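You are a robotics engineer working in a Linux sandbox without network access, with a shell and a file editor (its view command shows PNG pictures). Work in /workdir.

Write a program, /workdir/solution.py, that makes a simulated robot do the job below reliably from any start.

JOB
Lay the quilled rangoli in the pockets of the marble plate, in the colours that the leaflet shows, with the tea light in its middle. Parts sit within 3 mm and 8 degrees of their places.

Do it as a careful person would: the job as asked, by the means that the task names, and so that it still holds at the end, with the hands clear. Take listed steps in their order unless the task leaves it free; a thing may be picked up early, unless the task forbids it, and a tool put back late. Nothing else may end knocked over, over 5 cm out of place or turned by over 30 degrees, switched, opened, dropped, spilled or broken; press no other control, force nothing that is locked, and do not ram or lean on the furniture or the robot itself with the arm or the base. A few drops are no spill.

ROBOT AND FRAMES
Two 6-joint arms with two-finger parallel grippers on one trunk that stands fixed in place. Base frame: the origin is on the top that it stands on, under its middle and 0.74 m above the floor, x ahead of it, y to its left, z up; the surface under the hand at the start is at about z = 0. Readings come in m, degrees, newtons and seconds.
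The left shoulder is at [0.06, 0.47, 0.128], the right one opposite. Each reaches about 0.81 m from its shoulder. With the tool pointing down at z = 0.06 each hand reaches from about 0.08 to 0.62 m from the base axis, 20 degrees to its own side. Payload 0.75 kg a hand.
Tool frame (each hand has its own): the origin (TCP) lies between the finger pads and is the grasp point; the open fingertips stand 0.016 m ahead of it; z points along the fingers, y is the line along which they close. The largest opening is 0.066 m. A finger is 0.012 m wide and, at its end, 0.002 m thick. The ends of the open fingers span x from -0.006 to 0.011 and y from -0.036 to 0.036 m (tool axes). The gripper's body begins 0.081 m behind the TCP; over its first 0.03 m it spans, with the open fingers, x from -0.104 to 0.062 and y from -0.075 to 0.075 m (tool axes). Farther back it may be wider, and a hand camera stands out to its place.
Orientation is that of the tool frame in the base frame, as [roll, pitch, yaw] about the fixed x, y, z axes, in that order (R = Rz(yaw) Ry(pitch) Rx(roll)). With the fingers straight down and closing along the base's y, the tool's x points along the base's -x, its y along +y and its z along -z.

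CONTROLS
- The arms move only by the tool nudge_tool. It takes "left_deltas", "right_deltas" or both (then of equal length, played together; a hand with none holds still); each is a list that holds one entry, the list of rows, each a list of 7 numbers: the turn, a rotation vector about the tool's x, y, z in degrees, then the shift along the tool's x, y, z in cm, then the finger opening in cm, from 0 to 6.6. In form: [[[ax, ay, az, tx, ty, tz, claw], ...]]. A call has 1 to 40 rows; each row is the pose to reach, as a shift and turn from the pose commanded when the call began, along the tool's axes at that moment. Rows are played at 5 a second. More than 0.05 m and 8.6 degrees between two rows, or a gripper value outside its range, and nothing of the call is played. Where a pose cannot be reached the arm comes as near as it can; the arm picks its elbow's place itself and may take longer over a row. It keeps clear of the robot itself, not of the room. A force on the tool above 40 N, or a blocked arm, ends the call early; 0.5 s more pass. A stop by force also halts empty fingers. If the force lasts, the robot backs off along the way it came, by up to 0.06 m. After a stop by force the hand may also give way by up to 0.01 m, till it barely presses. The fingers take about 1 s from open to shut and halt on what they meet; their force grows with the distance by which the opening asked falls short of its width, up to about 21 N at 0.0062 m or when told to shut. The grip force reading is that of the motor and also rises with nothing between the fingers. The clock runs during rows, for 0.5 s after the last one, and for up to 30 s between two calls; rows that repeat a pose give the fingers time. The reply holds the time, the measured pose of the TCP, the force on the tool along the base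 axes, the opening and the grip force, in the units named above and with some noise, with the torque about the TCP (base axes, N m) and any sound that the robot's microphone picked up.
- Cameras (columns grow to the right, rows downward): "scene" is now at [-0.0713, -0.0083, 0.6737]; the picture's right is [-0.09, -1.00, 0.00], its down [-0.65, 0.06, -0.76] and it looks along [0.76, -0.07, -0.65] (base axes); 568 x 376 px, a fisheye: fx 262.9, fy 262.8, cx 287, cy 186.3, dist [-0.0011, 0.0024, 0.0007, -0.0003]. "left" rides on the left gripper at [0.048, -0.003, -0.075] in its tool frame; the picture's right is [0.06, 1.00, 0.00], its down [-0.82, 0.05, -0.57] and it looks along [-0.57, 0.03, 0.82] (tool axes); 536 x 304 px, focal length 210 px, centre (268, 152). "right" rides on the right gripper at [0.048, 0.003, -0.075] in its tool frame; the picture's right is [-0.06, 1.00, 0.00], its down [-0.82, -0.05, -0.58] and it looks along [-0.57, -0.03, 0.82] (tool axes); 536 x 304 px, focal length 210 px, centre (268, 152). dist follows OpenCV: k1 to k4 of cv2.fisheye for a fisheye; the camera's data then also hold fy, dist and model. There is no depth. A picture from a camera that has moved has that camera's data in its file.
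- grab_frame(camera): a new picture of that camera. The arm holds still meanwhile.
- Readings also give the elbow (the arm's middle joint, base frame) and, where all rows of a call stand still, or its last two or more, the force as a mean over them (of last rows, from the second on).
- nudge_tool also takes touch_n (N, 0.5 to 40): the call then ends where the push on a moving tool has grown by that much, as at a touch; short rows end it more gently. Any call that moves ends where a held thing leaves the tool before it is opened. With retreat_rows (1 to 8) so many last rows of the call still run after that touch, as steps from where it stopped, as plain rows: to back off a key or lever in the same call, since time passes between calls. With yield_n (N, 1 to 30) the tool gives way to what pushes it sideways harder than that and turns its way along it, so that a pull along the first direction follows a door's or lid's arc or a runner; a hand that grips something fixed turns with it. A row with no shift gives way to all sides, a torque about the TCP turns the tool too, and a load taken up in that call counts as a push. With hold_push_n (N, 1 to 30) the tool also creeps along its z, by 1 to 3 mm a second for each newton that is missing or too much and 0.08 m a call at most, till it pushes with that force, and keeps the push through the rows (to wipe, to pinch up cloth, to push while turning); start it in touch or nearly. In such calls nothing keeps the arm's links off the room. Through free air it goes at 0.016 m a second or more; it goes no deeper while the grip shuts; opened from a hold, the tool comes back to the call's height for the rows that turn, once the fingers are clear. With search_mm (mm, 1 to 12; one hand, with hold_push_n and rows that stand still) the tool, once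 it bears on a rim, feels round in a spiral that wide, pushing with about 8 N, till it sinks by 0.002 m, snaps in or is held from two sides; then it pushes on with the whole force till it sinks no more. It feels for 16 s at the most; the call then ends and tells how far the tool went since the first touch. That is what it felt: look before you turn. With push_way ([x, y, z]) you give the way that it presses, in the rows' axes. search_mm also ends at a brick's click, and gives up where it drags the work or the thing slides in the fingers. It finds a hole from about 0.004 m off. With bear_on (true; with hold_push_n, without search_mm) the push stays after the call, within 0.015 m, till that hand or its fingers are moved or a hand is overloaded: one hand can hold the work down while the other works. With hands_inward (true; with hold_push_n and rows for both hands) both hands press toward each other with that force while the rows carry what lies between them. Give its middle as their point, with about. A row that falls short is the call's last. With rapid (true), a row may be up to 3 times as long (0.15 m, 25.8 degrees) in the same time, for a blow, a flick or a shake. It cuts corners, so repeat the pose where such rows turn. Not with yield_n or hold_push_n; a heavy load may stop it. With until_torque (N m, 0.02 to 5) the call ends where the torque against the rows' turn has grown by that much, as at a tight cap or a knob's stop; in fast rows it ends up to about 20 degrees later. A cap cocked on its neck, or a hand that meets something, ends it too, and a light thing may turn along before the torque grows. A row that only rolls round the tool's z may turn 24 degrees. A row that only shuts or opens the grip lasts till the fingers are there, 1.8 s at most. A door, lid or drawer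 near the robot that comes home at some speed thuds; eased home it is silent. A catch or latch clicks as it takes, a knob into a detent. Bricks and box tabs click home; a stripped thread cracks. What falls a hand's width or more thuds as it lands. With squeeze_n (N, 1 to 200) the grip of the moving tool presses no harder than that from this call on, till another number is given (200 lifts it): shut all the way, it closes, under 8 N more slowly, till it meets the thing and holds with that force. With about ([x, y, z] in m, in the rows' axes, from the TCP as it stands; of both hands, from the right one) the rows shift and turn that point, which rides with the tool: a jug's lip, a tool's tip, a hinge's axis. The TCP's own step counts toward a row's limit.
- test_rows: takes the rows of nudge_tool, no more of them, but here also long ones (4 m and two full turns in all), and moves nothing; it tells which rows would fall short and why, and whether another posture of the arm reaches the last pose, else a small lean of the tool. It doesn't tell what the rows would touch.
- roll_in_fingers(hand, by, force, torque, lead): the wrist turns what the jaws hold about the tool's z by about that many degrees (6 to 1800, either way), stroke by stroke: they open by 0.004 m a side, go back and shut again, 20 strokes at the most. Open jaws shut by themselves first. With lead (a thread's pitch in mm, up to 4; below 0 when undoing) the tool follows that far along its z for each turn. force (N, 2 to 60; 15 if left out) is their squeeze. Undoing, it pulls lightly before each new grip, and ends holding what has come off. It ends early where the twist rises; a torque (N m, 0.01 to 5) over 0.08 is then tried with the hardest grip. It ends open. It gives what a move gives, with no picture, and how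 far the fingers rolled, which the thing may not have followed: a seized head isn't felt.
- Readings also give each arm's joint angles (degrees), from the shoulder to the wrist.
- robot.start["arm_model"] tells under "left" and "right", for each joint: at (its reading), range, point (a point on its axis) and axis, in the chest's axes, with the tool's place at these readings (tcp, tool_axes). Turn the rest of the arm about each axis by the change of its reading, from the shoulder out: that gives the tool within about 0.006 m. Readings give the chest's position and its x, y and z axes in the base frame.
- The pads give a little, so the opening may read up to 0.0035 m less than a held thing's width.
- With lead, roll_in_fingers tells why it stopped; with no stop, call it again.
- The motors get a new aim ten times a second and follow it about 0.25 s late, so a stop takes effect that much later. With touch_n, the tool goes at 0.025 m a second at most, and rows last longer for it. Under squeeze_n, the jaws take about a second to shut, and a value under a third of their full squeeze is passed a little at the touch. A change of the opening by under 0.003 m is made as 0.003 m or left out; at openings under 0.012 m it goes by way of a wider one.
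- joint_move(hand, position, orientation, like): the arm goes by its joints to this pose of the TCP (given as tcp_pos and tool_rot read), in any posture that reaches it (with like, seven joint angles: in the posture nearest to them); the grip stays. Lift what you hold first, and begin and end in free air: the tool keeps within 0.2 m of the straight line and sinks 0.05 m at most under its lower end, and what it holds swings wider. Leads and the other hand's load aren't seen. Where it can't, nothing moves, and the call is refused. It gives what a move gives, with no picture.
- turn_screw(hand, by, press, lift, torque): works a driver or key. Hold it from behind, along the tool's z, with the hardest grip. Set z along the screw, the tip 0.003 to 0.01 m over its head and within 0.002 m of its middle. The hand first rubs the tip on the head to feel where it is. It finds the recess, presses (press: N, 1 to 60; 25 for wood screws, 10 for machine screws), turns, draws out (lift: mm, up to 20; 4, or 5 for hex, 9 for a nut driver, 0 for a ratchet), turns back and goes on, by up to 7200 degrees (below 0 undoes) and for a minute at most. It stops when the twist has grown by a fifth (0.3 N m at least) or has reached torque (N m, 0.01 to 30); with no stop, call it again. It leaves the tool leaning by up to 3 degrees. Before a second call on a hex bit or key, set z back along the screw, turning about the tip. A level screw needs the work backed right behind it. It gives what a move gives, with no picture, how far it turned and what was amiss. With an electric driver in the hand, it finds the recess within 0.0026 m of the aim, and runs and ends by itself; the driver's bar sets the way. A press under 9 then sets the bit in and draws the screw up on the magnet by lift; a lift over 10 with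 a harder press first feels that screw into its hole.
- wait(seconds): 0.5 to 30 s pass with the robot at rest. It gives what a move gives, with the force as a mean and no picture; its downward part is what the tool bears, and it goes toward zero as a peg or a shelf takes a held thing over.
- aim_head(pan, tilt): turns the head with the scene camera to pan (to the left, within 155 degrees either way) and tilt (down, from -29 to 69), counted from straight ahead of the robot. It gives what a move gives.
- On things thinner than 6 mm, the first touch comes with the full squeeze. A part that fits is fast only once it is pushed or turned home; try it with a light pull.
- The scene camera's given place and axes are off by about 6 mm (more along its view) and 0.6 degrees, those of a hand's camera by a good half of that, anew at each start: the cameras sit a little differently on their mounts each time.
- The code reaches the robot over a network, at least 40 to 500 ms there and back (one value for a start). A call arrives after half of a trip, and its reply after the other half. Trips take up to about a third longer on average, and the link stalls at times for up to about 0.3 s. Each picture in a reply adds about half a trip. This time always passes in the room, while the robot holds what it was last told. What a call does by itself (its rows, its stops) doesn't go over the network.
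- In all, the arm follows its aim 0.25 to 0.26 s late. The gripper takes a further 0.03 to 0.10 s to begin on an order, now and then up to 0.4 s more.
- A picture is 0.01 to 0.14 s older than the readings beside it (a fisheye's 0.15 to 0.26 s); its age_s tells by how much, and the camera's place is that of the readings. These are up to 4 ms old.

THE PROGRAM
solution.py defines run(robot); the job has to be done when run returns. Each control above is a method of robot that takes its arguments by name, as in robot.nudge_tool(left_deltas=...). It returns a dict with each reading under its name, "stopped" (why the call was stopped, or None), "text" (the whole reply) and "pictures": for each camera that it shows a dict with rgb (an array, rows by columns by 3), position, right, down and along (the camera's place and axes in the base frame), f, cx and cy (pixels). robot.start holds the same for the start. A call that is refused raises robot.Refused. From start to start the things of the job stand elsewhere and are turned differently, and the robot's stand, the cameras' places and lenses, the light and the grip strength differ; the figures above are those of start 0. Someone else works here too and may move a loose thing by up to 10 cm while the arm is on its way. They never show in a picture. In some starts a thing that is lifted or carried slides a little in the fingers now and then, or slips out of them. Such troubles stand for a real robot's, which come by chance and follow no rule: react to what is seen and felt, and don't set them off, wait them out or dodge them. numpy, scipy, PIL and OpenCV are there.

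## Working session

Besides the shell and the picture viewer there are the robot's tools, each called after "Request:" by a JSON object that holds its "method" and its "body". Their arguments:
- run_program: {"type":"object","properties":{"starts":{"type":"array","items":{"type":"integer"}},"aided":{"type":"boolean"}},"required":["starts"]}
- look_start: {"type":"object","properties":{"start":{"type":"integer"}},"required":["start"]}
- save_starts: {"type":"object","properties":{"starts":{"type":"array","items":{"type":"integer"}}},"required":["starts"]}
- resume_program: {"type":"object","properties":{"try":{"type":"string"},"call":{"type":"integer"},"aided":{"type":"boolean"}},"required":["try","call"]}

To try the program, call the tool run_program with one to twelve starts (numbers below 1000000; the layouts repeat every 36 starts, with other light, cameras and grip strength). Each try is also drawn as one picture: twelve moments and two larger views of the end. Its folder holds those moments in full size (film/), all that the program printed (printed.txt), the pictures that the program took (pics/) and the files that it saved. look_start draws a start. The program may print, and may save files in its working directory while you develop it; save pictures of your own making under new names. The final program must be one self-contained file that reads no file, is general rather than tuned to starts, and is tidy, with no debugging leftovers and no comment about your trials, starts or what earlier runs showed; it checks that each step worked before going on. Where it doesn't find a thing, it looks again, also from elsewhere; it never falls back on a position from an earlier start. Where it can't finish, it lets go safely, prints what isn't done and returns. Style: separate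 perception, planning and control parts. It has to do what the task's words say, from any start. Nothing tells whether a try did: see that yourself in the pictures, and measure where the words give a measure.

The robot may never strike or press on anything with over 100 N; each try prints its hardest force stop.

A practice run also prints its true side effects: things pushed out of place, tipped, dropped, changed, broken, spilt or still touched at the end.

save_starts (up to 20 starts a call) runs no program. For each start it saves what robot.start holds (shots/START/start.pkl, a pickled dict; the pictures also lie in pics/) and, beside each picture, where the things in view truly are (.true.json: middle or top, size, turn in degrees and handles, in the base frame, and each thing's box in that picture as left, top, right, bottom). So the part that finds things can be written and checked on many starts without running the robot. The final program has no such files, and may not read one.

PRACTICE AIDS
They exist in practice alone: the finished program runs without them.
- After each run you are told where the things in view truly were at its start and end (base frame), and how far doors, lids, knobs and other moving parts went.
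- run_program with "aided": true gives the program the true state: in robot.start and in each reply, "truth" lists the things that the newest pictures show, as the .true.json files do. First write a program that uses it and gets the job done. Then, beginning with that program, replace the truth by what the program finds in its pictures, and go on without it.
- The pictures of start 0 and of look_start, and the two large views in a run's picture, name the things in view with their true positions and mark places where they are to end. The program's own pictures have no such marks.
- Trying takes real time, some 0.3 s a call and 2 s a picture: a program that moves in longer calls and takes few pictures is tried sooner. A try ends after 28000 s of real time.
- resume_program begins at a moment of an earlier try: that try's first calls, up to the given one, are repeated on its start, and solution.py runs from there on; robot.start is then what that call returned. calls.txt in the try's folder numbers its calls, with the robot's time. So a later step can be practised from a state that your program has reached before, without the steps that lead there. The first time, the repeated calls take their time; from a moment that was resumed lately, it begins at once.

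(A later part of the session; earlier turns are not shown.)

```bash
cd /workdir && cat src/4_planning.py src/5_control.py
```

```text
# ------------------------------------------------------------------------------ planning

DOWN = np.diag([-1.0, 1.0, -1.0, 1.0])      # fingers down, the camera on the robot's side
PADS = np.array([3, 0, 12]) * MM            # the point of the tool that grips
TIPS = np.array([3, 0, 16]) * MM
MAX_STRETCH = 0.592
CLEARANCE = 12 * MM
CARRY = 60 * MM                             # height of a carried part's underside
LEANS = np.array([0, 8, -8, 15, -15, 21, -21, 27, -27]) * DEG
# Turns of the hand on a long part that will do for moving it aside, and their costs.
SKEWS = [(0, 0), (25 * DEG, 1.5), (-25 * DEG, 1.5), (90 * DEG, 2.5), (45 * DEG, 3), (-45 * DEG, 3)]
TIPPING = 51 * DEG                          # slant at which a part falls from its side to its face
OPEN = 66 * MM
FINGER_WIDTH = 18 * MM
FINGER_ROOM = 8.5 * MM                      # what a finger needs beside a part
WALL_BEHIND, WALL_BESIDE = 0.22, 0.81       # room for the hands, from the leaflet's foot


def box_points(*boxes):
    """Points of the tool on boxes, each given in mm as its ends in x, half width and ends in z."""
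    return np.array([(x, y, z) for xs, half, zs in boxes for x in np.linspace(*xs, 3)
                     for y in np.linspace(-half, half, 5) for z in set(zs)]) * MM


# The hand's fingers, their carriers, rail, camera, bracket and wrist.
HAND = box_points(((-6, 11), 36, (16, 16)), ((-6, 24), 48, (-20, -20)), ((-10, 38), 62, (-52, -52)),
                  ((-35, 35), 75, (-70, -112)), ((40, 66), 28, (-62, -115)),
                  ((-104, -40), 28, (-81, -81)), ((-130, -40), 28, (-120, -165)),
                  ((-45, 45), 45, (-160, -240)))
# The points that the robot itself keeps out of a ball around each arm's foot.
GUARDED = box_points(((-2, 7), 40, (14, 14)), ((-23, 25), 61, (-53, -53)),
                     ((-104, -40), 28, (-81, -81)))


def tool_at(point, yaw, lean, tool_point=PADS):
    """The tool pose that puts a point of the tool at a place; it leans about its closing line."""
    return level(*point, yaw) @ DOWN @ frame(turn=(0, lean, 0)) @ frame(-np.asarray(tool_point))


def span(shape, turn):
    """The middle and the width of a shape between fingers that are turned so on it."""
    along, across, _ = apply(level(yaw=-turn), shape.outline.points).T
    across = across[abs(along) < FINGER_WIDTH / 2]
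    return level(yaw=turn)[:3, 1] * (across.max() + across.min()) / 2, np.ptp(across)


def grip_on(pose, shape, turn, lean):
    """The tool pose that grips a part; at a turn of 0 the fingers close across its width."""
    point = span(shape, turn)[0] + [0, 0, shape.grip + 5 * MM * abs(np.sin(lean))]
    return tool_at(apply(pose, point), yaw_of(pose) + turn, lean)


def raised(pose, height):
    return level(z=height) @ pose


def turns_for(shape, pocket=None):
    """The ways round in which the hand can hold a part, loose or in its pocket."""
    if shape.period:
        return np.array([0, np.pi])
    if pocket is not None and shape is COIL:
        return np.array([0, 25, -25, 180, 155, -155]) * DEG
    return np.arange(0, 360, 30) * DEG


def room_beside(part, turn):
    """The free width beside a loose part, where the fingers go down at this turn."""
    if part.crowd is None:
        return np.inf
    shape = KINDS[part.kind].shape
    along, across, _ = (apply(inv(grip_on(part.pose, shape, turn, 0)), part.crowd) - PADS).T
    return abs(across[abs(along) < FINGER_WIDTH / 2]).min(initial=np.inf) - span(shape, turn)[1] / 2


def finger_gap(room):
    """How far beside a part the open fingers go down."""
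    return np.clip(room - 5.5 * MM, 3 * MM, 7 * MM)


def over_rim(tool):
    """By how much a tool pose has to be raised for its fingertips to clear a tray's rim."""
    return max(TRAY_RIM + MM - apply(tool, TIPS)[2], 0)


def lowest_point(part, pose):
    return apply(pose, corners(KINDS[part.kind].shape))[:, 2].min()


def slant(part, turn):
    """The sine of the angle between a tilted part's sides and the pads that close at this turn."""
    return abs(level(yaw=yaw_of(part.pose) + turn)[:3, 1] @ part.pose[:3, 2])


def finger_cost(part, turn):
    cramped = np.interp(room_beside(part, turn) - FINGER_ROOM, (0, MM, 6 * MM), (8, 2, 0))
    return cramped + (slant(part, turn) / 0.25) ** 2


def way_out(part):
    """The short shift that takes a part farthest from what crowds it."""
    points = apply(part.pose, KINDS[part.kind].shape.outline.points[::4])
    offsets = points[:, None, :2] - part.crowd[::3, :2]

    def gap(shift):
        return sum(norm(offsets + share * shift, axis=2).min() for share in (0.5, 1))

    angles = np.arange(0, 360, 20) * DEG
    return level(*max(16 * MM * np.c_[np.cos(angles), np.sin(angles)], key=gap))


# How a part gets from one pose to another: the hand's turn on it at either end and its lean.
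Move = namedtuple("Move", "cost hand pick_turn place_turn lean")


class Planner:
    """Knows what the arms can reach and what they have to keep clear of."""

    def __init__(self, chains):
        self.chains = chains
        self.leaflet = level(1.0), 0.0          # out of reach, until it has been seen
        self.ball = 0.114                       # radius of the ball around an arm's foot
        self.known = {}

    def set_leaflet(self, leaflet):
        self.leaflet, self.known = leaflet, {}

    def widen_ball(self):
        self.ball, self.known = self.ball + 4 * MM, {}

    def clearance(self, tool):
        points = apply(tool, HAND)
        foot, half_width = self.leaflet
        x, y, z = apply(inv(foot), points).T
        front = z * np.sin(LEAFLET_LEAN) - x * np.cos(LEAFLET_LEAN)
        leaflet = np.max([front, abs(y) - half_width, z - LEAFLET_HEIGHT], axis=0)
        neck = norm(points[:, :2], axis=1) - 0.05
        table = points[HAND[:, 2] < -0.05, 2] - 0.03
        walls = np.minimum(WALL_BEHIND - x, WALL_BESIDE - abs(points[:, 1] - foot[1, 3]))
        return np.concatenate([leaflet, neck, table, walls]).min()

    def foot_gap(self, chain, joints):
        """How far the hand is from the ball around the arm's foot, as the robot reckons it."""
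        points = apply(chain.pose(joints - chain.errors[:6]), GUARDED) - [*chain.shoulder[:2], 0.05]
        return norm(points * [1, 1, 1.23], axis=1).min() - self.ball

    def in_work_area(self, point):
        """Whether a part may lie at this point: on the table, and not behind the leaflet."""
        foot, half_width = self.leaflet
        x, y, _ = apply(inv(foot), point)
        return point[0] > 0.03 and abs(y) < 0.74 and x < (0.14 if abs(y) > half_width else 0)

    def pose_cost(self, hand, tool):
        """How awkward a pose is; infinite if it is out of reach or too near to something."""
        chain = self.chains[hand]
        stretch = chain.stretch(tool)
        gap = self.clearance(tool) if stretch < MAX_STRETCH else 0
        if gap < CLEARANCE:
            return np.inf
        joints = chain.solve(tool)
        low, high = chain.limits.T
        margin = min(*(joints - low), *(high - joints), joints[WRIST_BEND])
        gap = min(gap, self.foot_gap(chain, joints))
        if margin < 12 * DEG or gap < CLEARANCE:
            return np.inf
        strains = (stretch - 0.55) / 0.025, (0.035 - gap) / 0.012, (35 - margin / DEG) / 15
        rolls = 0.5 * joints[3] ** 2 + 0.15 * joints[5] ** 2
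        return sum(max(0, strain) ** 2 for strain in strains) + rolls

    def grip_cost(self, hand, pose, shape, turn, lean):
        key = (hand, id(shape), *np.round([*pose[:3, 3], yaw_of(pose), turn, lean], 4))
            tool = grip_on(pose, shape, turn, lean)
            reachable = self.chains[hand].stretch(raised(tool, 25 * MM)) < MAX_STRETCH
            self.known[key] = self.pose_cost(hand, tool) if reachable else np.inf

    def move(self, part, goal, pocket=None, skew=0.0):
        """The easiest way for one hand to take a part to the goal; its cost may be infinite."""
        shape, best = KINDS[part.kind].shape, Move(np.inf, None, 0, 0, 0)
        picks = [(turn, finger_cost(part, turn)) for turn in turns_for(shape) + skew]
        for hand in self.chains:
            for lean in LEANS:
                lean_cost = (lean / (11 * DEG)) ** 2
                if lean_cost >= best.cost:
                    break
                places = [(self.grip_cost(hand, goal, shape, turn, lean), turn)
                          for turn in turns_for(shape, pocket) + skew]
                if min(places)[0] == np.inf:
                    continue
                for turn, awkward in picks:
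                    pick_cost = self.grip_cost(hand, part.pose, shape, turn, lean) + awkward
                    for place_cost, place_turn in places:
                        cost = lean_cost + pick_cost + place_cost
                        if cost < best.cost and (shape is not PETAL or turn == place_turn):
                            best = Move(cost, hand, turn, place_turn, lean)
        return best

    def assign(self, parts, pockets, plate):
        """The part, pocket and move to begin with, out of the best pairing of them all."""
        moves = [[self.move(part, plate @ pocket.seat, pocket) for pocket in pockets]
                 for part in parts]
        count = min(len(parts), len(pockets))
        pairings = (list(enumerate(order)) for order in permutations(range(len(pockets)), count))
        pairs = min(pairings, key=lambda pairs: sum(min(moves[i][j].cost, 25) for i, j in pairs))
        i, j = min(pairs, key=lambda pair: (moves[pair[0]][pair[1]].hand or "~",
                                            moves[pair[0]][pair[1]].cost))
        return parts[i], pockets[j], moves[i][j]

    def relay(self, part, pocket, plate, spots):
        """A free spot and the move to it, from which a hand can take the part to its pocket."""
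        period, best, goal = KINDS[part.kind].shape.period, Move(np.inf, None, 0, 0, 0), None
        stopovers = [Part(part.kind, level(*spot, 0, yaw), part.score)
                     for spot, yaw in product(spots, np.arange(0, period or 1, 60 * DEG))]
        for (skew, penalty), between in product(SKEWS if period else SKEWS[:1], stopovers):
            if penalty < best.cost:
                first = self.move(part, between.pose, skew=skew)
                if first.cost + penalty < best.cost:
                    second = self.move(between, plate @ pocket.seat, pocket)
                    cost = first.cost + penalty + second.cost
                    if cost < best.cost:
                        best, goal = first._replace(cost=cost), between.pose
        return goal, best

    def easiest(self, hand, tools, height=0.0):
        """The least awkward of some tool poses, judged that much higher; None if none will do."""
        costs = [self.pose_cost(hand, raised(tool, height)) for tool in tools]
        return tools[np.argmin(costs)] if min(costs, default=np.inf) < np.inf else None

    def tipping(self, hand, part, plate, spots):
        """Tool poses that pinch a part on its side by its faces, and hold it aslant on a spot."""
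        shape = KINDS[part.kind].shape
        edge = np.r_[apply(part.pose, [0, 0, shape.height / 2])[:2],
                     apply(part.pose, corners(shape))[:, 2].max() - 4.5 * MM]
        facing = np.arctan2(part.pose[1, 2], part.pose[0, 2])
        pinches = [tool_at(edge, facing + turn * DEG, 0, TIPS) for turn in (-90, 90)]
        pinch = self.easiest(hand, pinches)
        if pinch is None:
            return None, None
        side = np.sign(pinch[:3, 1] @ part.pose[:3, 2])
        roll = frame(TIPS, (-side * TIPPING, 0, 0)) @ frame(-TIPS)
        slanted = [tool_at((*spot, 16 * MM), yaw, 0, TIPS) @ roll
                   for spot, yaw in product(spots, np.arange(0, 360, 30) * DEG)]
        slanted = [tool for tool in slanted
                   if norm(apply(tool, HAND)[:, :2] - plate[:2, 3], axis=1).min() > PLATE_RADIUS]
        return pinch, self.easiest(hand, slanted, 28 * MM)

    def parking(self, hand):
        return tool_at((0.27, self.chains[hand].shoulder[1] * 0.95, 0.22), 0, 0)

    def within_reach(self, hand, tool, margin=CLEARANCE):
        """The pose, drawn toward the parking place and turned as far as need be."""
        way = self.parking(hand)[:2, 3] - tool[:2, 3]
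        for shift in np.arange(0, norm(way), 8 * MM):
            for turn in np.array([0, 15, -15]) * DEG:
                pose = level(*(way / norm(way) * shift)) @ tool
                pose[:3, :3] = level(yaw=turn)[:3, :3] @ pose[:3, :3]
                if self.pose_cost(hand, pose) < np.inf and self.clearance(pose) > margin:
                    return pose
        return self.parking(hand)

    def viewpoint(self, hand, target, distance, yaw, lean, margin=30 * MM):
        """A pose from which the hand's camera sees the target just over the fingertips."""
        ahead = np.array([0.048, 0, -0.075]) + distance * np.array([-0.276, 0, 0.961])
        return self.within_reach(hand, tool_at(target, yaw, lean, ahead), margin)

    def route(self, hand, joints, goal):
        """Joint angles that lead to the goal without coming near to anything."""
        chain = self.chains[hand]
        start, end = chain.pose(joints), chain.solve(goal)
        floor = min(start[2, 3], goal[2, 3]) - 8 * MM

        def gap(angles):
            return min(self.clearance(chain.pose(angles)), self.foot_gap(chain, angles))

        needed = min(25 * MM, gap(joints), gap(end)) - 3 * MM

        def margin(path):
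            return min(min(gap(angles) - needed, chain.pose(angles)[2, 3] - floor)
                       for a, b in zip([joints] + path, path)
                       for angles in np.linspace(a, b, int(abs(b - a).max() / (8 * DEG)) + 6))

        def detours():
            yield [end]
            hub = np.array([0.27, 0.5 * chain.shoulder[1], max(start[2, 3], goal[2, 3]) + 0.02])
            for share in (0.15, 0.3, 0.6, 1):
                first, second = (frame(share * (hub - p[:3, 3])) @ p for p in (start, goal))
                yield [chain.solve(first, joints), chain.solve(second, end), end]

        tried = []
        for path in detours():
            tried.append((margin(path), path))
            if tried[-1][0] >= 0:
                break
        return max(tried, key=lambda entry: entry[0])[1]


# ------------------------------------------------------------------------------- control

ROW_SHIFT, ROW_TURN, MAX_ROWS = 28 * MM, 8 * DEG, 36
STILL = 3                  # rows after which the hand has come to rest
MAX_SAG = 4 * DEG
SQUEEZE = 17.0             # newtons


class Interrupted(Exception):
    """A move ended early: the hand met something or lost what it held."""


class FellShort(Interrupted):
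    """The robot kept the hand from a pose that is too near to its own body."""


class Arm:
    """Moves one arm to true poses in spite of its joints' offsets and friction."""

    def __init__(self, robot, hand, chain):
        self.robot, self.hand, self.chain = robot, hand, chain
        self.white = np.ones(3)
        self.claw = OPEN
        self.take_readings(robot.start)
        self.aim = chain.solve(frame(robot.start[hand + "_tcp_pos"]) @ DOWN, self.readings)
        self.sag = self.readings - self.aim

    def take_readings(self, reply):
        near = np.array(reply[self.hand + "_joint angles"])[JOINTS] * DEG
        self.readings = self.chain.solve(read_pose(reply, self.hand), near)
        self.opening = reply[self.hand + "_grip_width"]

    @property
    def joints(self):
        return self.chain.true_joints(self.readings)

    @property
    def pose(self):
        return self.chain.pose(self.joints)

    def load(self, joints):
        """How far beyond a middling reach the hand is; the shoulder sags and sticks with it."""
        return norm(self.chain.pose(joints)[:2, 3] - self.chain.shoulder[:2]) - 0.33

    def slack(self, joints):
        """Somewhat less than how far each joint trails its aim."""
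        shoulder = 0.48 + 1.4 * max(self.load(joints), -0.1)
        return np.array([0.06, shoulder, 0.2, 0.06, 0.08, 0.08]) * DEG

    def follow(self, path, rest=0, touching=False):
        """Pass through these true joint angles, leading each joint by its slack.

        In free air, what the joints then trail by tells how far they sag.
        """
        before, joints = self.readings, self.joints
        way = np.clip((self.aim - self.readings + self.sag) / self.slack(joints), -1, 1)
        load, aims = self.load(joints), [self.aim]
        for goal in path:
            way = np.where(abs(goal - joints) > 0.03 * DEG, np.sign(goal - joints), way)
            sag = self.sag + [0, 4 * DEG * (self.load(goal) - load), 0, 0, 0, 0]
            lead = way * self.slack(goal) - sag
            aims += self.rows_between(aims[-1], goal - self.chain.errors[:6] + lead)
            joints = goal
        self.play(aims[1:] + [aims[-1]] * rest)
        if not touching:
            lag, slack = self.readings - self.aim, self.slack(self.joints)
            sag = np.where(way * (self.readings - before) > 0.5 * DEG, lag + way * slack,
                           np.clip(sag, lag - slack, lag + slack))
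            self.sag = np.clip(sag, -MAX_SAG, MAX_SAG)

    def rows_between(self, start, end):
        """Aims from start to end in steps that a row allows, slowing toward the end."""
        count = 1
        while True:
            shares = np.linspace(0, 1, count + 1)
            aims = start + (shares + 0.5 * shares ** 2 * (1 - shares))[:, None] * (end - start)
            poses = [self.chain.pose(aim) for aim in aims]
            steps = np.array([twist(inv(a) @ b) for a, b in zip(poses, poses[1:])])
            excess = max(norm(steps[:, :3], axis=1).max() / ROW_SHIFT,
                         norm(steps[:, 3:], axis=1).max() / ROW_TURN)
            if excess <= 1:
                return list(aims[1:])
            count = int(count * excess) + 1

    def play(self, aims, **options):
        while aims:
            origin, rows = inv(self.chain.pose(self.aim)), []
            for aim in aims[:MAX_ROWS]:
                step = twist(origin @ self.chain.pose(aim))
                if norm(step[3:]) > 160 * DEG:
                    break
                row = np.r_[step[3:] / DEG, step[:3] * 100, round(self.claw * 100, 3)]
                rows.append(row.tolist())
            reply = self.robot.nudge_tool(**{self.hand + "_deltas": [rows]}, **options)
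            self.take_readings(reply)
            self.aim, aims = aims[len(rows) - 1], aims[len(rows):]
            if reply["stopped"]:
                self.aim = self.readings
                raise Interrupted(reply["stopped"])
            if "out of reach" in reply["text"]:
                self.aim = self.readings - self.sag
                raise FellShort("the hand fell short of its aim")

    def trace(self, poses, rest=0, touching=False):
        """Pass through poses that lie close together."""
        path = [self.joints]
        for pose in poses:
            path.append(self.chain.solve(pose, path[-1]))
        self.follow(path[1:], rest, touching)

    def line(self, goal, rest=0, touching=False):
        """Go straight to a pose."""
        step = twist(inv(self.pose) @ goal)
        count = int(max(norm(step[:3]) / 0.014, norm(step[3:]) / (6 * DEG))) + 1
        shares = np.arange(1, count + 1) / count
        self.trace([self.pose @ frame(s * step[:3], s * step[3:]) for s in shares], rest, touching)

    def settle(self, goal, across, up, tries=4):
        """Go to a pose and correct until the hand is near enough; False if it is held up."""
        for attempt in range(tries):
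            self.line(goal, STILL)
            miss = self.pose[:3, 3] - goal[:3, 3]
            log('    settle', miss * 1000)  #D
            if miss[2] > up + (1.5 if attempt else 3.5) * MM:
                return False
            if norm(miss[:2]) < across and abs(miss[2]) < up:
                break
        return True

    def set_claw(self, opening):
        self.claw = min(opening, OPEN)
        self.play([self.aim], squeeze_n=SQUEEZE)

    @property
    def holding(self):
        """Whether the fingers are shut on something."""
        return self.claw == 0 and self.opening > 8 * MM

    def anchor(self):
        """In free air, command an absolute pose, so that the aim is known exactly again."""
        pose = self.chain.pose(self.aim)
        roll, pitch = np.arctan2(pose[2, 1], pose[2, 2]), -np.arcsin(pose[2, 0])
        angles = np.array([roll, pitch, yaw_of(pose)])
        try:
            self.take_readings(self.robot.joint_move(
                hand=self.hand, position=pose[:3, 3].tolist(), orientation=(angles / DEG).tolist(),
                like=np.insert(self.aim / DEG, 2, 0).tolist()))
        except self.robot.Refused:
            return
        self.sag = self.readings - self.aim

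    def look(self):
        """A view from the hand's camera; the hand has to be at rest."""
        picture = self.robot.grab_frame(camera=self.hand)["pictures"][self.hand]
        view = View(picture, self.chain.camera(self.readings), self.white)
        view.hide_fingers(self.pose, self.opening)
        VIEWS.append(view)  #D
        return view
```

```bash
cd /workdir && sed -n 1,400p src/6_job.py
```

```text
# ------------------------------------------------------------------------------- the job

class Failure(Exception):
    """The job cannot go on."""


ROUGH = spread(8 * MM, 10 * MM, 3 * DEG, 3 * DEG)
WIDE_SEARCH = (10, 7, 5, 3, 2, 1.5, 1.5)
# Views of the plate for calibrating: distance, turn from the arm's direction, lean.
CALIBRATION_VIEWS = [(0.27, 0, 0), (0.24, 85, 15), (0.17, 40, -15), (0.17, -40, 20),
                     (0.22, -90, -10)]
# Spots of the table's left half to look at for parts; those of the right half mirror them.
NEAR_SPOTS = [(0.26, 0.54), (0.44, 0.44), (0.34, 0.36), (0.22, 0.3), (0.16, 0.14)]
FAR_SPOTS = [(0.13, 0.04), (0.28, 0.04), (0.42, 0.15), (0.5, 0.36), (0.38, 0.64), (0.16, 0.64)]
# Spots where a part may be set down on its way, if they are seen to be bare.
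RELAY_SPOTS = [(x, y) for y in (0, 0.06, -0.06, 0.12, -0.12, 0.18, -0.18)
               for x in (0.17, 0.125, 0.38)]


class Bench:
    """Both arms and what their cameras and the head's have found out about the table."""

    def __init__(self, robot):
        self.robot = robot
        self.chains = {hand: Chain(robot.start, hand) for hand in ("left", "right")}
        self.arms = {hand: Arm(robot, hand, chain) for hand, chain in self.chains.items()}
        self.planner = Planner(self.chains)
        self.busy = None           # the arm that is not parked
        self.plate = None
        self.filled = []           # pockets that hold their part
        self.loose = []            # parts seen lying about
        self.mistaken = []         # sightings that were no part on a closer look
        self.snags = np.zeros((0, 3))          # where fingers went down in vain

    def travel(self, arm, goal, rest=0):
        """Move through the air, after the other arm has made way."""
        if self.busy not in (None, arm):
            self.park()
        self.busy = arm
        arm.follow(self.planner.route(arm.hand, arm.joints, goal), rest)

    def rise(self, arm, height=CARRY):
        """Take the hand straight up until its fingertips are that high."""
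        way = height + 6 * MM - apply(arm.pose, TIPS)[2]
        if way > 3 * MM:
            arm.line(self.planner.within_reach(arm.hand, raised(arm.pose, way)))

    def park(self):
        if self.busy:
            self.travel(self.busy, self.planner.parking(self.busy.hand))
        self.busy = None

    def arm_for(self, spot):
        """The arm on the spot's side; near the middle, the one that is out already."""
        if self.busy and abs(spot[1]) < 0.08:
            return self.busy
        return self.arms["left" if spot[1] > 0 else "right"]

    def missing(self):
        return [pocket.kind for pocket in POCKETS if pocket not in self.filled]

    def hide_filled(self, view, kind=None):
        """Hide the parts that are laid, or only those that could be taken for the given kind."""
        for pocket in self.filled:
            if kind in (None, pocket.kind, "tea light"):
                view.hide_part(pocket.kind, self.plate @ pocket.seat)

    def overview(self, with_leaflet=False):
        """The head camera's view, with the arms out of the way, and the plate in it."""
        self.park()
        for pan, tilt in ((0, 55), (0, 45), (20, 60), (-20, 60)):
            self.robot.aim_head(pan=pan, tilt=tilt)
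            self.robot.wait(seconds=0.5)
            picture = self.robot.grab_frame(camera="scene")["pictures"]["scene"]
            view = View(picture, camera_pose(picture))
            VIEWS.append(view)  #D
            score, plate = match_plate(view, (0.3, 0), 0.24)
            log('overview', score, twist(plate) * U)  #D
            if score > 0.45:
                view.balance(marble_colour(view, plate))
                if not with_leaflet or find_leaflet(view, plate):
                    return view, plate
        raise Failure("the plate or the leaflet is not to be seen")

    def sight_plate(self, arm, near):
        """Look, and find the plate without trusting the arm's readings much."""
        view = arm.look()
        _, rough = match_plate(view, near[:2, 3], 0.07)
        rough = level(*rough[:3, 3], yaw_of(near) + wrap(yaw_of(rough) - yaw_of(near), 60 * DEG))
        for pocket in self.filled:
            view.hide_part(pocket.kind, rough @ pocket.seat)
        fit = fit_plate(view, rough, ROUGH, self.filled, WIDE_SEARCH)
        log('sight', arm.hand, fit.count, fit.share, fit.swell, twist(inv(near) @ fit.pose) * U)  #D
        if fit.count < 60 or fit.share < 0.6:
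            return None
        if not self.filled:
            arm.white = marble_colour(view, fit.pose)
        return Sighting(arm.chain, arm.readings, inv(view.pose) @ fit.pose, fit.information)

    def view_of(self, arm, thing, distance, turn, lean):
        """A pose for looking at a thing; turn and lean are in degrees."""
        yaw = arm.chain.heading(thing[:3, 3]) + turn * DEG
        return self.planner.viewpoint(arm.hand, thing[:3, 3], distance, yaw, lean * DEG, 45 * MM)

    def calibrate(self, guess):
        """Learn both arms' errors from views of the plate; tells whether these agreed."""
        chains, sightings, plate = list(self.chains.values()), [], guess
        for arm in self.arms.values():
            way, heading = guess[:3, 3] - arm.chain.shoulder, arm.chain.heading(guess[:3, 3])
            aside = guess[:3, 3] - way * [1, 1, 0] * (1 - 0.3 / norm(way[:2]))
            poses = [self.view_of(arm, guess, *aspect) for aspect in CALIBRATION_VIEWS]
            poses += [tool_at(aside + [0, 0, 0.2], heading - 60 * DEG, 0),
                      tool_at(aside + [0, 0, 0.1], heading, 0)]
            for pose in poses:
                self.travel(arm, self.planner.within_reach(arm.hand, pose, 30 * MM), STILL + 1)
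                sighting = self.sight_plate(arm, plate)
                if sighting:
                    sightings.append(sighting)
                    plate, worst = calibrate(chains, sightings, guess)
                    if worst > 3 * MM:
                        return False
            if sum(s.chain is arm.chain for s in sightings) < 4:
                return False
        log('calib', worst * 1000, twist(plate) * U, *[c.errors / ERROR_SPREAD for c in self.chains.values()])  #D
        self.plate = plate
        return True

    def prepare(self):
        """Park the arms, find plate and leaflet, and calibrate while the plate lies still."""
        for arm in self.arms.values():
            self.busy = arm
            arm.line(self.planner.parking(arm.hand))
            arm.anchor()
        self.busy = None
        view, seen = self.overview(with_leaflet=True)
        for _ in range(5):
            self.planner.set_leaflet(find_leaflet(view, seen))
            agreed, before = self.calibrate(seen), seen
            if not agreed:
                for chain in self.chains.values():
                    chain.errors = np.zeros(12)
            view, seen = self.overview(with_leaflet=True)
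            if agreed and apart(seen, before) < 7 * MM:
                view.pose = level(*(self.plate - seen)[:2, 3]) @ view.pose
                self.planner.set_leaflet(find_leaflet(view, self.plate) or self.planner.leaflet)
                return
        raise Failure("the arms cannot be calibrated on the plate")

    def see_plate(self, view):
        """The plate's pose as this close view shows it; None if it is not where it was."""
        self.hide_filled(view)
        fit = fit_plate(view, self.plate, 16 * MODEL_NOISE, self.filled, (8, 5, 3, 2, 1.5, 1.5))
        log('plate', fit.count, fit.share, fit.swell, twist(inv(self.plate) @ fit.pose) * U)  #D
        if fit.count < 15 or fit.share < 0.75:
            return None
        self.plate = level(*fit.pose[:2, 3], PLATE_TOP, yaw_of(fit.pose))
        return fit.pose

    def find_plate_again(self):
        """Find the plate after it was moved; the colours laid so far tell its turn."""
        view, seen = self.overview()
        turn = wrap(yaw_of(self.plate) - yaw_of(seen), 60 * DEG)
        nearest = level(*seen[:3, 3], yaw_of(self.plate) - turn)

        def matches(pose):
            shares = [colour_share(view, p.kind, pose @ p.seat) for p in self.filled[1:]]
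            return round(np.nansum(shares))

        plate = max(nearest, nearest @ level(yaw=np.copysign(60 * DEG, turn)), key=matches)
        arm = self.arm_for(plate[:2, 3])
        for aspect in CALIBRATION_VIEWS:
            self.travel(arm, self.view_of(arm, plate, *aspect), STILL)
            sighting = self.sight_plate(arm, plate)
            if sighting:
                plate = arm.chain.camera(sighting.readings) @ sighting.plate
                break
        self.plate = level(*plate[:2, 3], PLATE_TOP, yaw_of(plate))

    def review(self):
        """Look at the whole plate from two sides; a part that shows in neither is not laid."""
        arm, shares = self.arm_for(self.plate[:2, 3]), []
        arm.claw = OPEN
        for turn in (0, 60 * np.sign(arm.chain.shoulder[1])):
            for _ in range(2):
                self.travel(arm, self.view_of(arm, self.plate, 0.27, turn, 12), STILL)
                view = arm.look()
                _, seen = match_plate(view, self.plate[:2, 3], 0.03)
                if apart(seen, self.plate) < 6 * MM:
                    break
                self.find_plate_again()
            shares.append([colour_share(view, p.kind, self.plate @ p.seat) for p in self.filled])
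        log('REVIEW', np.array(shares).round(1).tolist())  #D
        for pocket, share in zip(list(self.filled), np.fmax(*shares)):
            if share < 0.4:
                self.filled.remove(pocket)

    def note(self, part):
        """Keep a part in mind, in place of earlier sightings of it."""
        self.forget(part)
        self.loose.append(part)

    def forget(self, part):
        self.loose = [old for old in self.loose if not same_part(old, part)]

    def dismiss(self, part, score=1.0):
        """Pass over a sighting from now on, unless it comes again with more than this score."""
        self.forget(part)
        self.mistaken.append(Part(part.kind, part.pose, score))

    def look_for_parts(self, arm, spot, turn=0.0, wanted=None):
        """Look down on a spot of the table; notes and gives the loose parts that are new."""
        arm.claw = OPEN
        self.travel(arm, self.planner.viewpoint(arm.hand, (*spot, 0), 0.3, turn, 16 * DEG), STILL)
        view, new = arm.look(), []
        view.hide(leaflet_corners(*self.planner.leaflet), 2)
        for kind in sorted(set(self.missing()), key=lambda kind: (kind != wanted, kind)):
            self.hide_filled(view, kind if kind == wanted else None)
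            for part in find_parts(view, kind):
                twins = [old for old in self.loose + self.mistaken if same_part(old, part)]
                better = all(twin.score < part.score for twin in twins)
                if better and self.planner.in_work_area(part.pose[:3, 3]):
                    self.note(part._replace(astray=any(twin.astray for twin in twins)))
                    new += [] if twins else [part]
        log('looked', spot, *[f'{p.kind} {p.score:.2f}@{p.pose[0,3]:.3f},{p.pose[1,3]:.3f}' for p in new])  #D
        return [part for part in new if part.kind == wanted]

    def survey(self, spots, turn=0.0, wanted=None):
        """Look at spots on both sides, or only until a new part of the wanted kind shows."""
        for arm in sorted(self.arms.values(), key=lambda arm: arm is not self.busy):
            side = np.sign(arm.chain.shoulder[1])
            for x, y in spots:
                new = self.look_for_parts(arm, (x, y * side), turn * side, wanted)
                if any(part.score > LIKELY for part in new):
                    return

    def search_near(self, kind, pose):
        """Look for a part that was moved or fell, around the place where it last was."""
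        arm = self.busy or self.arm_for(pose[:2, 3])
        for ahead in (0.04, 0.14, -0.06):
            new = self.look_for_parts(arm, (max(pose[0, 3] + ahead, 0.13), pose[1, 3]), wanted=kind)
            for part in new:
                self.note(part._replace(astray=kind != "tea light"))
            if any(part.score > LIKELY for part in new):
                return

    def candidates(self, kind, count):
        """The loose parts of a kind to use next; one that has gone astray comes first."""
        def known(least):
            parts = [part for part in self.loose if part.kind == kind and part.score > least]
            return sorted(parts, key=lambda part: -part.score)

        for turn in (0, -70 * DEG):
            if not known(0):
                self.mistaken = [part for part in self.mistaken if part.kind != kind or not turn]
                self.survey(NEAR_SPOTS + FAR_SPOTS, turn, kind)
        strays = [part._replace(astray=True) for part in known(0)
                  if part.astray or on_plate(part.pose, self.plate)]
        return strays[:1] or known(LIKELY)[:count] or known(0)[:1]

    def neighbours(self, pose):
        """Points on the upper edges of the other parts around a pose."""
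        others = [(self.plate @ pocket.seat, KINDS[pocket.kind].shape) for pocket in self.filled]
        others += [(old.pose, KINDS[old.kind].shape) for old in self.loose if old.score > LIKELY]
        edges = [apply(other, shape.outline.points + [0, 0, shape.height])
                 for other, shape in others if 18 * MM < apart(other, pose) < 0.09]
        return np.vstack([self.snags, *edges])

    def study(self, part):
        """Look at a part from three sides to find how it lies; None if that does not show."""
        arm, views = self.arm_for(part.pose[:2, 3]), []
        arm.claw = OPEN
        self.forget(part)
        if part.kind == "tea light":            # it has no colour to go by
            return part if part.score == 1 else None
        for turn in (0, 60, -60):
            self.travel(arm, self.view_of(arm, part.pose, 0.19, turn, -10), STILL)
            views.append(arm.look())
            self.hide_filled(views[-1], part.kind)
        ground = PLATE_TOP if apart(part.pose, self.plate) < PLATE_RADIUS - 20 * MM else 0
        pose, misfit = fit_body(views, part.kind, np.r_[part.pose[:2, 3], ground + 10 * MM], ground)
        log('STUDY', part.kind, misfit, *([] if pose is None else [pose[:3, 3] * 1000, tilt_of(pose) / DEG, yaw_of(pose) / DEG]))  #D
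        if misfit > 1.2:
            return None
        crowd = np.vstack([self.neighbours(pose), apply(self.plate, PLATE_RIM.points)])
        tips = apply(grip_on(pose, KINDS[part.kind].shape, 0, 0), TIPS)[2]
        return Part(part.kind, pose, 1.0, crowd[crowd[:, 2] > tips - 2 * MM], astray=True)

    def bare_spots(self):
        view, _ = self.overview()
        return [spot for spot in RELAY_SPOTS if is_bare(view, spot, 36 * MM)][:6]

    def inspect(self, arm, part, covariance=None):
        """Find a loose part in a close view; gives it and its pose's covariance, or None twice."""
        view, shape = arm.look(), KINDS[part.kind].shape
        self.hide_filled(view)
        rough = match_part(view, part.kind, view.colour(part.kind), part.pose[:3, 3], 20 * MM)
        start = part.pose
        if covariance is None or apart(rough.pose, part.pose) > 4 * MM:
            near = np.r_[rough.pose[:2, 3], ground_under(view, rough)]
            rough = match_part(view, part.kind, view.colour(part.kind), near, 10 * MM)
            start = turned_like(rough.pose, part.pose, shape)
            covariance = spread(4 * MM, 0.4 * MM, 0.2 * DEG, 10 * DEG if shape.period else DEG)
        fit = fit_part(view, part.kind, start, covariance)
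        log('inspect', part.kind, rough.score, fit.count, fit.share, fit.swell, twist(fit.pose) * U)  #D
        if rough.score < 0.65 or fit.share < 0.6:
            return None, None
        found = Part(part.kind, fit.pose, rough.score, face=face_of(view, part.kind, fit.pose))
        crowd = np.vstack([crowd_around(view, found), self.neighbours(fit.pose)])
        drift = spread(0.15 * MM, 0.15 * MM, 0, 0.1 * DEG)
        return found._replace(crowd=crowd), inv(inv(covariance) + fit.information) + drift


LIKELY = 0.63              # a sighting with this score is a part almost for sure


def same_part(one, other):
    return one.kind == other.kind and apart(one.pose, other.pose) < 22 * MM


# A part in the hand: as it lay before, its pose in the tool's frame, and the move under way.
Load = namedtuple("Load", "part held move")


class Job:
    """Takes the parts to their pockets one by one, and mends what goes wrong on the way."""

    def __init__(self, robot):
        self.bench = Bench(robot)
        self.planner = self.bench.planner
        self.load = None
        self.aims = dict.fromkeys(POCKETS, level())        # corrections, learnt from misses

    def close_in(self, arm, part, move):
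        """Lower the open hand over a part in two looks; gives the part if the move still suits."""
        bench, shape, planned, covariance = self.bench, KINDS[part.kind].shape, part, None
        bench.forget(part)
        arm.claw = OPEN
        for height, go in ((CARRY, bench.travel), (18 * MM, Arm.line)):
            tool = grip_on(part.pose, shape, move.pick_turn, move.lean)
            go(arm, self.planner.within_reach(arm.hand, raised(tool, height)), STILL)
            part, covariance = bench.inspect(arm, part, covariance)
            if part is None:
                bench.note(planned._replace(astray=True))
                bench.rise(arm)
                return None
            turned = wrap(yaw_of(part.pose) - yaw_of(planned.pose))
            room = room_beside(part, move.pick_turn)
            cramped = planned.crowd is None and room < FINGER_ROOM + 2 * MM
            log('room', room_beside(part, move.pick_turn) * 1000)  #D
            if cramped or abs(turned) > 20 * DEG or apart(part.pose, planned.pose) > 15 * MM:
                bench.note(part)
                bench.rise(arm)
                return None
        return part

    def pinch(self, arm, tool, widths, gap):
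        """Lower the fingers and shut them; tells whether they hold a thing between these widths."""
        arm.claw = min(max(widths) + 2 * gap, OPEN)
        arm.settle(raised(tool, 12 * MM), gap / 4, 3 * MM, 3)
        if arm.settle(tool, 1.2 * MM, 0.7 * MM):
            arm.set_claw(0)
        log('grip', arm.opening * 1000, twist(inv(tool) @ arm.pose) * U)  #D
        return arm.holding and min(widths) - 3.5 * MM < arm.opening < max(widths) + 1.5 * MM

    def grip(self, arm, part, move, gap, height=0.0):
        """Take hold of a part, the fingers going down this far beside it; tells whether it did."""
        shape, turn = KINDS[part.kind].shape, move.pick_turn
        middle, width = span(shape, turn)
        tool = raised(grip_on(part.pose, shape, turn, move.lean), height)
        widths = span(shape, 0)[1], width + shape.height * slant(part, turn)
        if self.pinch(arm, tool, widths, gap):
            held = inv(arm.pose) @ part.pose
            held[1, 3] -= apply(held, middle + [0, 0, shape.grip])[1]        # the fingers centre it
            self.load = Load(part, held, move)
        return self.load is not None

    def descend(self, arm, tool):
        """Bring the hand down to a little above a pose."""
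        self.bench.travel(arm, self.planner.within_reach(arm.hand, raised(tool, CARRY)))
        arm.line(self.planner.within_reach(arm.hand, raised(tool, 25 * MM)))

    def let_go(self, arm):
        if arm.claw == 0:
            arm.set_claw(arm.opening + 13 * MM)
        self.load = None
        arm.line(raised(arm.pose, 16 * MM))

    def draw_clear(self, arm, part, move):
        """Pinch a part above the tray's rim and shift it to where the fingers have room."""
        shape, move = KINDS[part.kind].shape, move._replace(lean=0)
        height = over_rim(grip_on(part.pose, shape, move.pick_turn, 0))
        for gap in np.array([6, 6, 3, 2.5]) * MM:
            if self.grip(arm, part, move, gap, height):
                shift, start = way_out(part), arm.pose
                arm.settle(raised(start, 4 * MM), 3 * MM, 1.5 * MM, 2)
                arm.line(raised(shift @ start, 4 * MM))
                arm.line(raised(shift @ start, MM), STILL)
                part = part._replace(pose=shift @ part.pose)
```

```bash
cd /workdir && sed -n 400,735p src/6_job.py; cat src/dbg.py
```

```text
                part = part._replace(pose=shift @ part.pose)
                self.let_go(arm)
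                break
            height += 0.8 * MM * np.sign(arm.opening - span(shape, move.pick_turn)[1])
            self.let_go(arm)
        self.bench.note(part._replace(crowd=None))

    def lift(self, arm):
        """Raise the hand; tells whether it brings a part along."""
        self.bench.rise(arm)
        if self.load and not arm.holding:
            raise Interrupted("the part has left the fingers")
        return self.load is not None

    def pick(self, arm, part, move):
        """Grip a part that lies flat and lift it; tells whether it is in the hand."""
        part = self.close_in(arm, part, move)
        if part is None:
            return False
        room = room_beside(part, move.pick_turn)
        if room < FINGER_ROOM:
            self.draw_clear(arm, part, move)
        elif not self.grip(arm, part, move, finger_gap(room)):
            self.let_go(arm)
            self.bench.note(part._replace(astray=True))
        return self.lift(arm)

    def seize(self, arm, part, move):
        """Grip a part that lies askew or on the plate, by its very top where it is crowded."""
        bench, shape = self.bench, KINDS[part.kind].shape
        tool = grip_on(part.pose, shape, move.pick_turn, move.lean)
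        room, lowest = room_beside(part, move.pick_turn), over_rim(tool)
        tries = [(finger_gap(room), lowest), (6 * MM, max(4.5 * MM, lowest + 2 * MM))]
        self.descend(arm, tool)
        for gap, height in tries[::-1] if room < FINGER_ROOM else tries:
            if self.grip(arm, part, move, gap, height):
                break
            self.let_go(arm)
        else:
            beside = np.array([0, span(shape, move.pick_turn)[1] / 2 + 5 * MM, 0])
            bench.snags = np.vstack([bench.snags, apply(tool, [PADS + beside, PADS - beside])])
            bench.note(part)
        return self.lift(arm)

    def tip_over(self, part):
        """Take a part that stands on its side to a bare spot, and let it fall on its underside."""
        bench, shape = self.bench, KINDS[part.kind].shape
        arm = bench.arm_for(part.pose[:2, 3])
        pinch, slanted = self.planner.tipping(arm.hand, part, bench.plate, bench.bare_spots())
        if slanted is None:
            return bench.dismiss(part)
        self.descend(arm, pinch)
        if not self.pinch(arm, pinch, [shape.height], 8 * MM):
            self.let_go(arm)
            bench.note(part)
            return bench.rise(arm)
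        slanted = raised(slanted, 2 * MM - lowest_point(part, slanted @ inv(arm.pose) @ part.pose))
        bench.rise(arm, CARRY + 20 * MM)
        self.descend(arm, raised(slanted, 20 * MM))
        arm.line(raised(slanted, 8 * MM), STILL)
        arm.line(slanted, STILL, touching=True)
        arm.set_claw(arm.opening + 6 * MM)
        arm.line(arm.pose @ frame((0, 0, -35 * MM)))
        bench.note(Part(part.kind, level(*apply(slanted, TIPS)[:2]), 1.0, astray=True))
        bench.rise(arm, CARRY + 20 * MM)

    def put_down(self, arm, goal, turn):
        """Set the part in the hand down on open ground."""
        part, held, move = self.load
        tool = grip_on(goal, KINDS[part.kind].shape, turn, move.lean)
        tool = raised(tool, goal[2, 3] - lowest_point(part, tool @ held))
        self.bench.travel(arm, self.planner.within_reach(arm.hand, raised(tool, CARRY)))
        arm.settle(raised(tool, 6 * MM), 2 * MM, 2 * MM, 2)
        arm.line(raised(tool, -MM), STILL, touching=True)
        self.let_go(arm)
        self.bench.note(Part(part.kind, goal, part.score))
        self.bench.rise(arm)

    def put_back(self, arm):
        self.bench.rise(arm)
        self.put_down(arm, self.load.part.pose, self.load.move.pick_turn)

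    def see_load(self, arm, view):
        """Find how the part sits in the fingers; tells whether it is still level."""
        part, held, _ = self.load
        shape, expected = KINDS[part.kind].shape, arm.pose @ held
        if not arm.holding:
            raise Interrupted("the part has left the fingers")
        found = None if shape is LIGHT else locate(view, part, expected, ANY_TILT)
        found = expected if found is None else found        # white on white does not show
        slide = top_shift(shape, expected, found)
        upright = tilt_of(slide) < 9 * DEG
        if upright:
            sunk = slide[2, 3] if abs(slide[2, 3]) > 2.5 * MM else 0
            found = expected @ level(*slide[:2, 3], sunk, yaw_of(slide))
            closer = part.face and locate(view, part, found, SAME_TILT)
            found = found if closer is None else closer
        log('held', twist(inv(expected) @ found) * U, 'y', (inv(arm.pose) @ found)[1, 3] * 1000, 'w', arm.opening * 1000)  #D
        self.load = self.load._replace(held=inv(arm.pose) @ found)
        view.hide_part(part.kind, found)
        return upright

    def see_seat(self, view, pocket):
        """Where a view shows a pocket's floor; the tea light's is found from the holder."""
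        hidden = view.hidden.copy()
        plate = self.bench.see_plate(view)
        view.hidden = hidden
        if plate is None or pocket.edge:
            return None if plate is None else plate @ pocket.seat
        seat = plate @ POCKETS[0].seat
        fit = fit_part(view, "holder", seat, spread(0.6 * MM, 0.1 * MM, 0.1 * DEG, 0.1 * DEG),
                       sunk=POCKET_DEPTH)
        log('holder', fit.count, fit.share, fit.swell, twist(inv(seat) @ fit.pose) * U)  #D
        return fit.pose @ inv(POCKETS[0].seat) @ pocket.seat

    def insert(self, arm, seat, depth):
        """Lower the part into its pocket, circling on the edge if need be; gives its height."""
        tool = seat @ inv(self.load.held)

        def offset():
            return twist(inv(seat) @ arm.pose @ self.load.held)

        arm.line(raised(tool, depth + 7 * MM), STILL)
        log('  down', offset() * U)  #D
        for height in (3.5 * MM, 2 * MM, 1.5 * MM):
            arm.line(raised(tool, min(offset()[2], depth + height)), STILL)
            log('  trim', offset() * U)  #D
            if norm(offset()[:2]) < 0.4 * MM and offset()[2] < depth + 3 * MM:
                break
        middle = np.zeros(2)
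        for radius in np.array([0, 0.5, 1, 1.4, 1.8, 2.4]) * MM:
            sunk = max(min(offset()[2], depth) - 5.5 * MM, -0.5 * MM) - min(radius, MM)
            angles = np.linspace(0, 2 * np.pi, 12, endpoint=False) if radius else []
            ring = [level(*(middle + radius * np.array([np.cos(a), np.sin(a)])), sunk,
                          1.5 * DEG * np.sin(2 * a)) for a in angles] + [level(*middle, sunk)]
            arm.trace([seat @ step @ inv(self.load.held) for step in ring], STILL, touching=True)
            log('  circle' if radius else '  press', offset() * U, middle * 1000)  #D
            if offset()[2] < 1.2 * MM + min(radius, MM):
                break
            middle = np.clip(middle - 0.7 * offset()[:2], -4 * MM, 4 * MM)
        return offset()[2]

    def look_at_laid(self, arm, pocket):
        """Draw back from the part just laid and look at it aslant; gives the view and the seat."""
        bench = self.bench
        back = level(*(35 * MM * arm.pose[:2, 0]), 12 * MM)
        arm.line(self.planner.within_reach(arm.hand, back @ arm.pose), STILL)
        view = arm.look()
        bench.filled.append(pocket)
        seat = self.see_seat(view, pocket)
        bench.filled.remove(pocket)
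        return view, seat

    def release(self, arm, pocket):
        """Let go; the part counts as laid only if it is then seen to sit level in its pocket."""
        bench, (part, held, move) = self.bench, self.load
        shape, released = KINDS[part.kind].shape, arm.pose @ held
        self.let_go(arm)
        arm.claw = OPEN
        if shape is LIGHT:
            bench.rise(arm, 65 * MM)
        above = raised(arm.pose, 4 * MM)
        view, seat = self.look_at_laid(arm, pocket)
        if seat is None:
            bench.rise(arm)
            bench.find_plate_again()
            return bench.search_near(part.kind, bench.plate @ pocket.seat)
        expected = turned_like(seat, released, shape)
        found = locate(view, part, expected, ANY_TILT)
        if found is None:
            arm.line(self.planner.within_reach(arm.hand, above), STILL)
            found = locate(arm.look(), part, expected, ANY_TILT)
        if found is None:
            log('CHECK unseen')  #D
            bench.note(Part(part.kind, released, 1.0, astray=True))
        elif sits_in(pocket, seat, found):
            bench.filled.append(pocket)
        else:
            log('REJECTED')  #D
            dip = (inv(seat) @ found)[:2, 2]
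            self.aims[pocket] = self.aims[pocket] @ level(*(0.4 * MM * dip / norm(dip)))
            self.take_out(arm, part, move, found)
        bench.rise(arm)

    def take_out(self, arm, part, move, pose):
        """Lift out a part that has caught on its pocket's edge, and put it back where it lay."""
        tool = grip_on(pose, KINDS[part.kind].shape, move.pick_turn, move.lean)
        arm.line(self.planner.within_reach(arm.hand, raised(tool, 28 * MM)))
        caught = Part(part.kind, pose, 1.0, astray=True)
        if self.grip(arm, caught, move, 6 * MM):
            self.load = self.load._replace(part=part)
            self.put_back(arm)
        else:
            self.let_go(arm)
            self.bench.note(caught)

    def place(self, arm, pocket):
        """Lay the part in the hand in its pocket, or else put it back."""
        bench, move, shape = self.bench, self.load.move, KINDS[pocket.kind].shape
        tool = grip_on(bench.plate @ pocket.seat, shape, move.place_turn, move.lean)
        hover = raised(tool, pocket.depth + 17 * MM)
        bench.travel(arm, self.planner.within_reach(arm.hand, raised(hover, 30 * MM)))
        for good_enough in (2.5 * MM, 3.5 * MM):
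            arm.line(hover, STILL)
            view = arm.look()
            if not self.see_load(arm, view):
                break
            seat = self.see_seat(view, pocket)
            if seat is None:
                self.put_back(arm)
                return bench.find_plate_again()
            seat = turned_like(seat @ self.aims[pocket], arm.pose @ self.load.held, shape)
            if self.insert(arm, seat, pocket.depth) < good_enough:
                return self.release(arm, pocket)
        log('PUTBACK')  #D
        self.put_back(arm)

    def relay(self, part, pocket):
        """Take a part to a bare spot from which a hand can take it on to its pocket."""
        bench = self.bench
        stopover, move = self.planner.relay(part, pocket, bench.plate, bench.bare_spots())
        log('RELAY', move.hand, move.cost, move.pick_turn / DEG, move.lean / DEG)  #D
        if move.hand is None:
            return bench.dismiss(part)
        arm = bench.arms[move.hand]
        if (self.seize if part.astray else self.pick)(arm, part, move):
            self.put_down(arm, stopover, move.place_turn)

    def retrieve(self, stray, pocket):
        """Find out how a part lies that has gone astray, and get it to lie flat in the open."""
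        bench = self.bench
        part = bench.study(stray)
        if part is None:
            bench.dismiss(stray, LIKELY)
            if stray.score > LIKELY:
                bench.search_near(stray.kind, stray.pose)
        elif tilt_of(part.pose) > ON_ITS_SIDE:
            self.tip_over(part)
        elif tilt_of(part.pose) > ASKEW or part.pose[2, 3] > TRAY_FLOOR + 3 * MM:
            self.relay(part, pocket)
        else:
            bench.note(Part(part.kind, level(*part.pose[:3, 3], yaw_of(part.pose)), part.score))

    def transfer(self, parts, pockets):
        """Take one of the parts to one of the pockets, or else a step nearer to it."""
        bench = self.bench
        part, pocket, move = self.planner.assign(parts, pockets, bench.plate)
        log('==', part.kind, part.pose[:3, 3] * 1000, 'pocket', POCKETS.index(pocket), move.hand, move.cost, move.lean / DEG, 'astray' * part.astray)  #D
        if part.astray:
            self.retrieve(part, pocket)
        elif move.hand is None or (room_beside(part, move.pick_turn) < FINGER_ROOM
                                   and apart(part.pose, bench.plate) < PLATE_RADIUS + 30 * MM):
            self.relay(part, pocket)
        elif self.pick(bench.arms[move.hand], part, move):
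            self.place(bench.arms[move.hand], pocket)

    def get_clear(self, stop=None):
        """After an interrupted move: lift the hand away and set down what it still holds."""
        bench, arm = self.bench, self.bench.busy
        if isinstance(stop, FellShort):
            self.planner.widen_ball()
        for _ in range(3):
            try:
                if self.load and not arm.holding:
                    self.load = None
                if not self.load and arm.claw == 0:
                    arm.set_claw(arm.opening + 15 * MM)
                bench.rise(arm, CARRY + 15 * MM)
                arm.anchor()
                if self.load:
                    self.put_back(arm)
                return
            except FellShort:
                self.planner.widen_ball()
            except Interrupted:
                continue
        raise Failure("the arm keeps being stopped")

    def persist(self, action, *arguments):
        """Do something, and anew after getting clear whenever one of its moves is stopped."""
        for _ in range(4):
            try:
                return action(*arguments)
            except Interrupted as stop:
                log('INTERRUPTED', stop, self.bench.busy.opening * 1000, self.bench.busy.pose[:3, 3] * 1000)  #D
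                reason = stop
                self.get_clear(stop)
        raise Failure(f"a move keeps being stopped ({reason})")

    def do_step(self, step):
        bench, kind = self.bench, step[0].kind
        bench.snags = bench.snags[:0]
        for _ in range(12 + 4 * len(step)):
            pockets = [pocket for pocket in step if pocket not in bench.filled]
            parts = pockets and self.persist(bench.candidates, kind, len(pockets))
            if not parts:
                return
            try:
                self.transfer(parts, pockets)
            except Interrupted as stop:
                log('INTERRUPTED', stop, self.bench.busy.opening * 1000, self.bench.busy.pose[:3, 3] * 1000)  #D
                where, known = bench.busy.pose, len(bench.loose)
                self.get_clear(stop)
                if len(bench.loose) == known:
                    self.persist(bench.search_near, kind, where)

    def do(self):
        bench = self.bench
        self.persist(bench.prepare)
        self.persist(bench.survey, NEAR_SPOTS)
        for _ in range(3):
            for step in STEPS:
                if step[0].edge or POCKETS[0] in bench.filled:
                    self.do_step(step)
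            self.persist(bench.review)
            if not bench.missing():
                return
            bench.loose, bench.mistaken = [], []

    def finish(self):
        """Leave the hands empty and out of the way."""
        if self.bench.busy:
            self.get_clear()
            self.persist(self.bench.park)


def run(robot):
    job = Job(robot)
    for stage in (job.do, job.finish):
        try:
            stage()
        except Exception as trouble:            # whatever it is, the hands still have to let go
            print(f"Cannot go on: {type(trouble).__name__}: {trouble}")
            log(traceback.format_exc())  #D
    missing = job.bench.missing()
    print("Not laid: " + ", ".join(missing) if missing else "The rangoli is laid.")


import resource, pickle, time, traceback
class _Views(list):
    keep = False
    def append(s, v): list.append(s, v if s.keep else None)
VIEWS = _Views()
U = np.r_[[1000] * 3, [1 / DEG] * 3]
np.set_printoptions(precision=2, suppress=True, linewidth=220)
LINES = []
CALLS = []


def log(*a):
    LINES.append(f'[{len(CALLS)}|v{len(VIEWS)-1}] ' + ' '.join(f'{x:.2f}' if isinstance(x, float) else str(x) for x in a))
    if not VIEWS.keep: open('trace.txt', 'a').write(LINES[-1] + '\n')


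class Rec:
    def __init__(s, robot):
        s.r = robot; s.start = robot.start; s.Refused = robot.Refused

    def __getattr__(s, n):
        def f(**k):
            try:
                r = getattr(s.r, n)(**k)
            except s.Refused as e:
                CALLS.append((n, k, str(e))); log('REFUSED', n, e); raise
            CALLS.append((n, k, r))
            if r.get('stopped'): log('STOPPED', r['stopped'])
            return r
        return f


_run = run


def run(robot):
    t0 = time.process_time()
    VIEWS.keep = type(robot).__name__ == 'Fake'
    try:
        _run(Rec(robot))
    except Exception:
        LINES.append(traceback.format_exc()); print(LINES[-1])
    finally:
        if type(robot).__name__ != 'Fake':
            pickle.dump((robot.start, CALLS), open('log.pkl', 'wb'))
            open('trace.txt', 'w').write('\n'.join(LINES) + '\n')
            print('cpu', round(time.process_time() - t0), 'calls', len(CALLS), 'views', len(VIEWS), 'MB', resource.getrusage(0).ru_maxrss // 1024)
```

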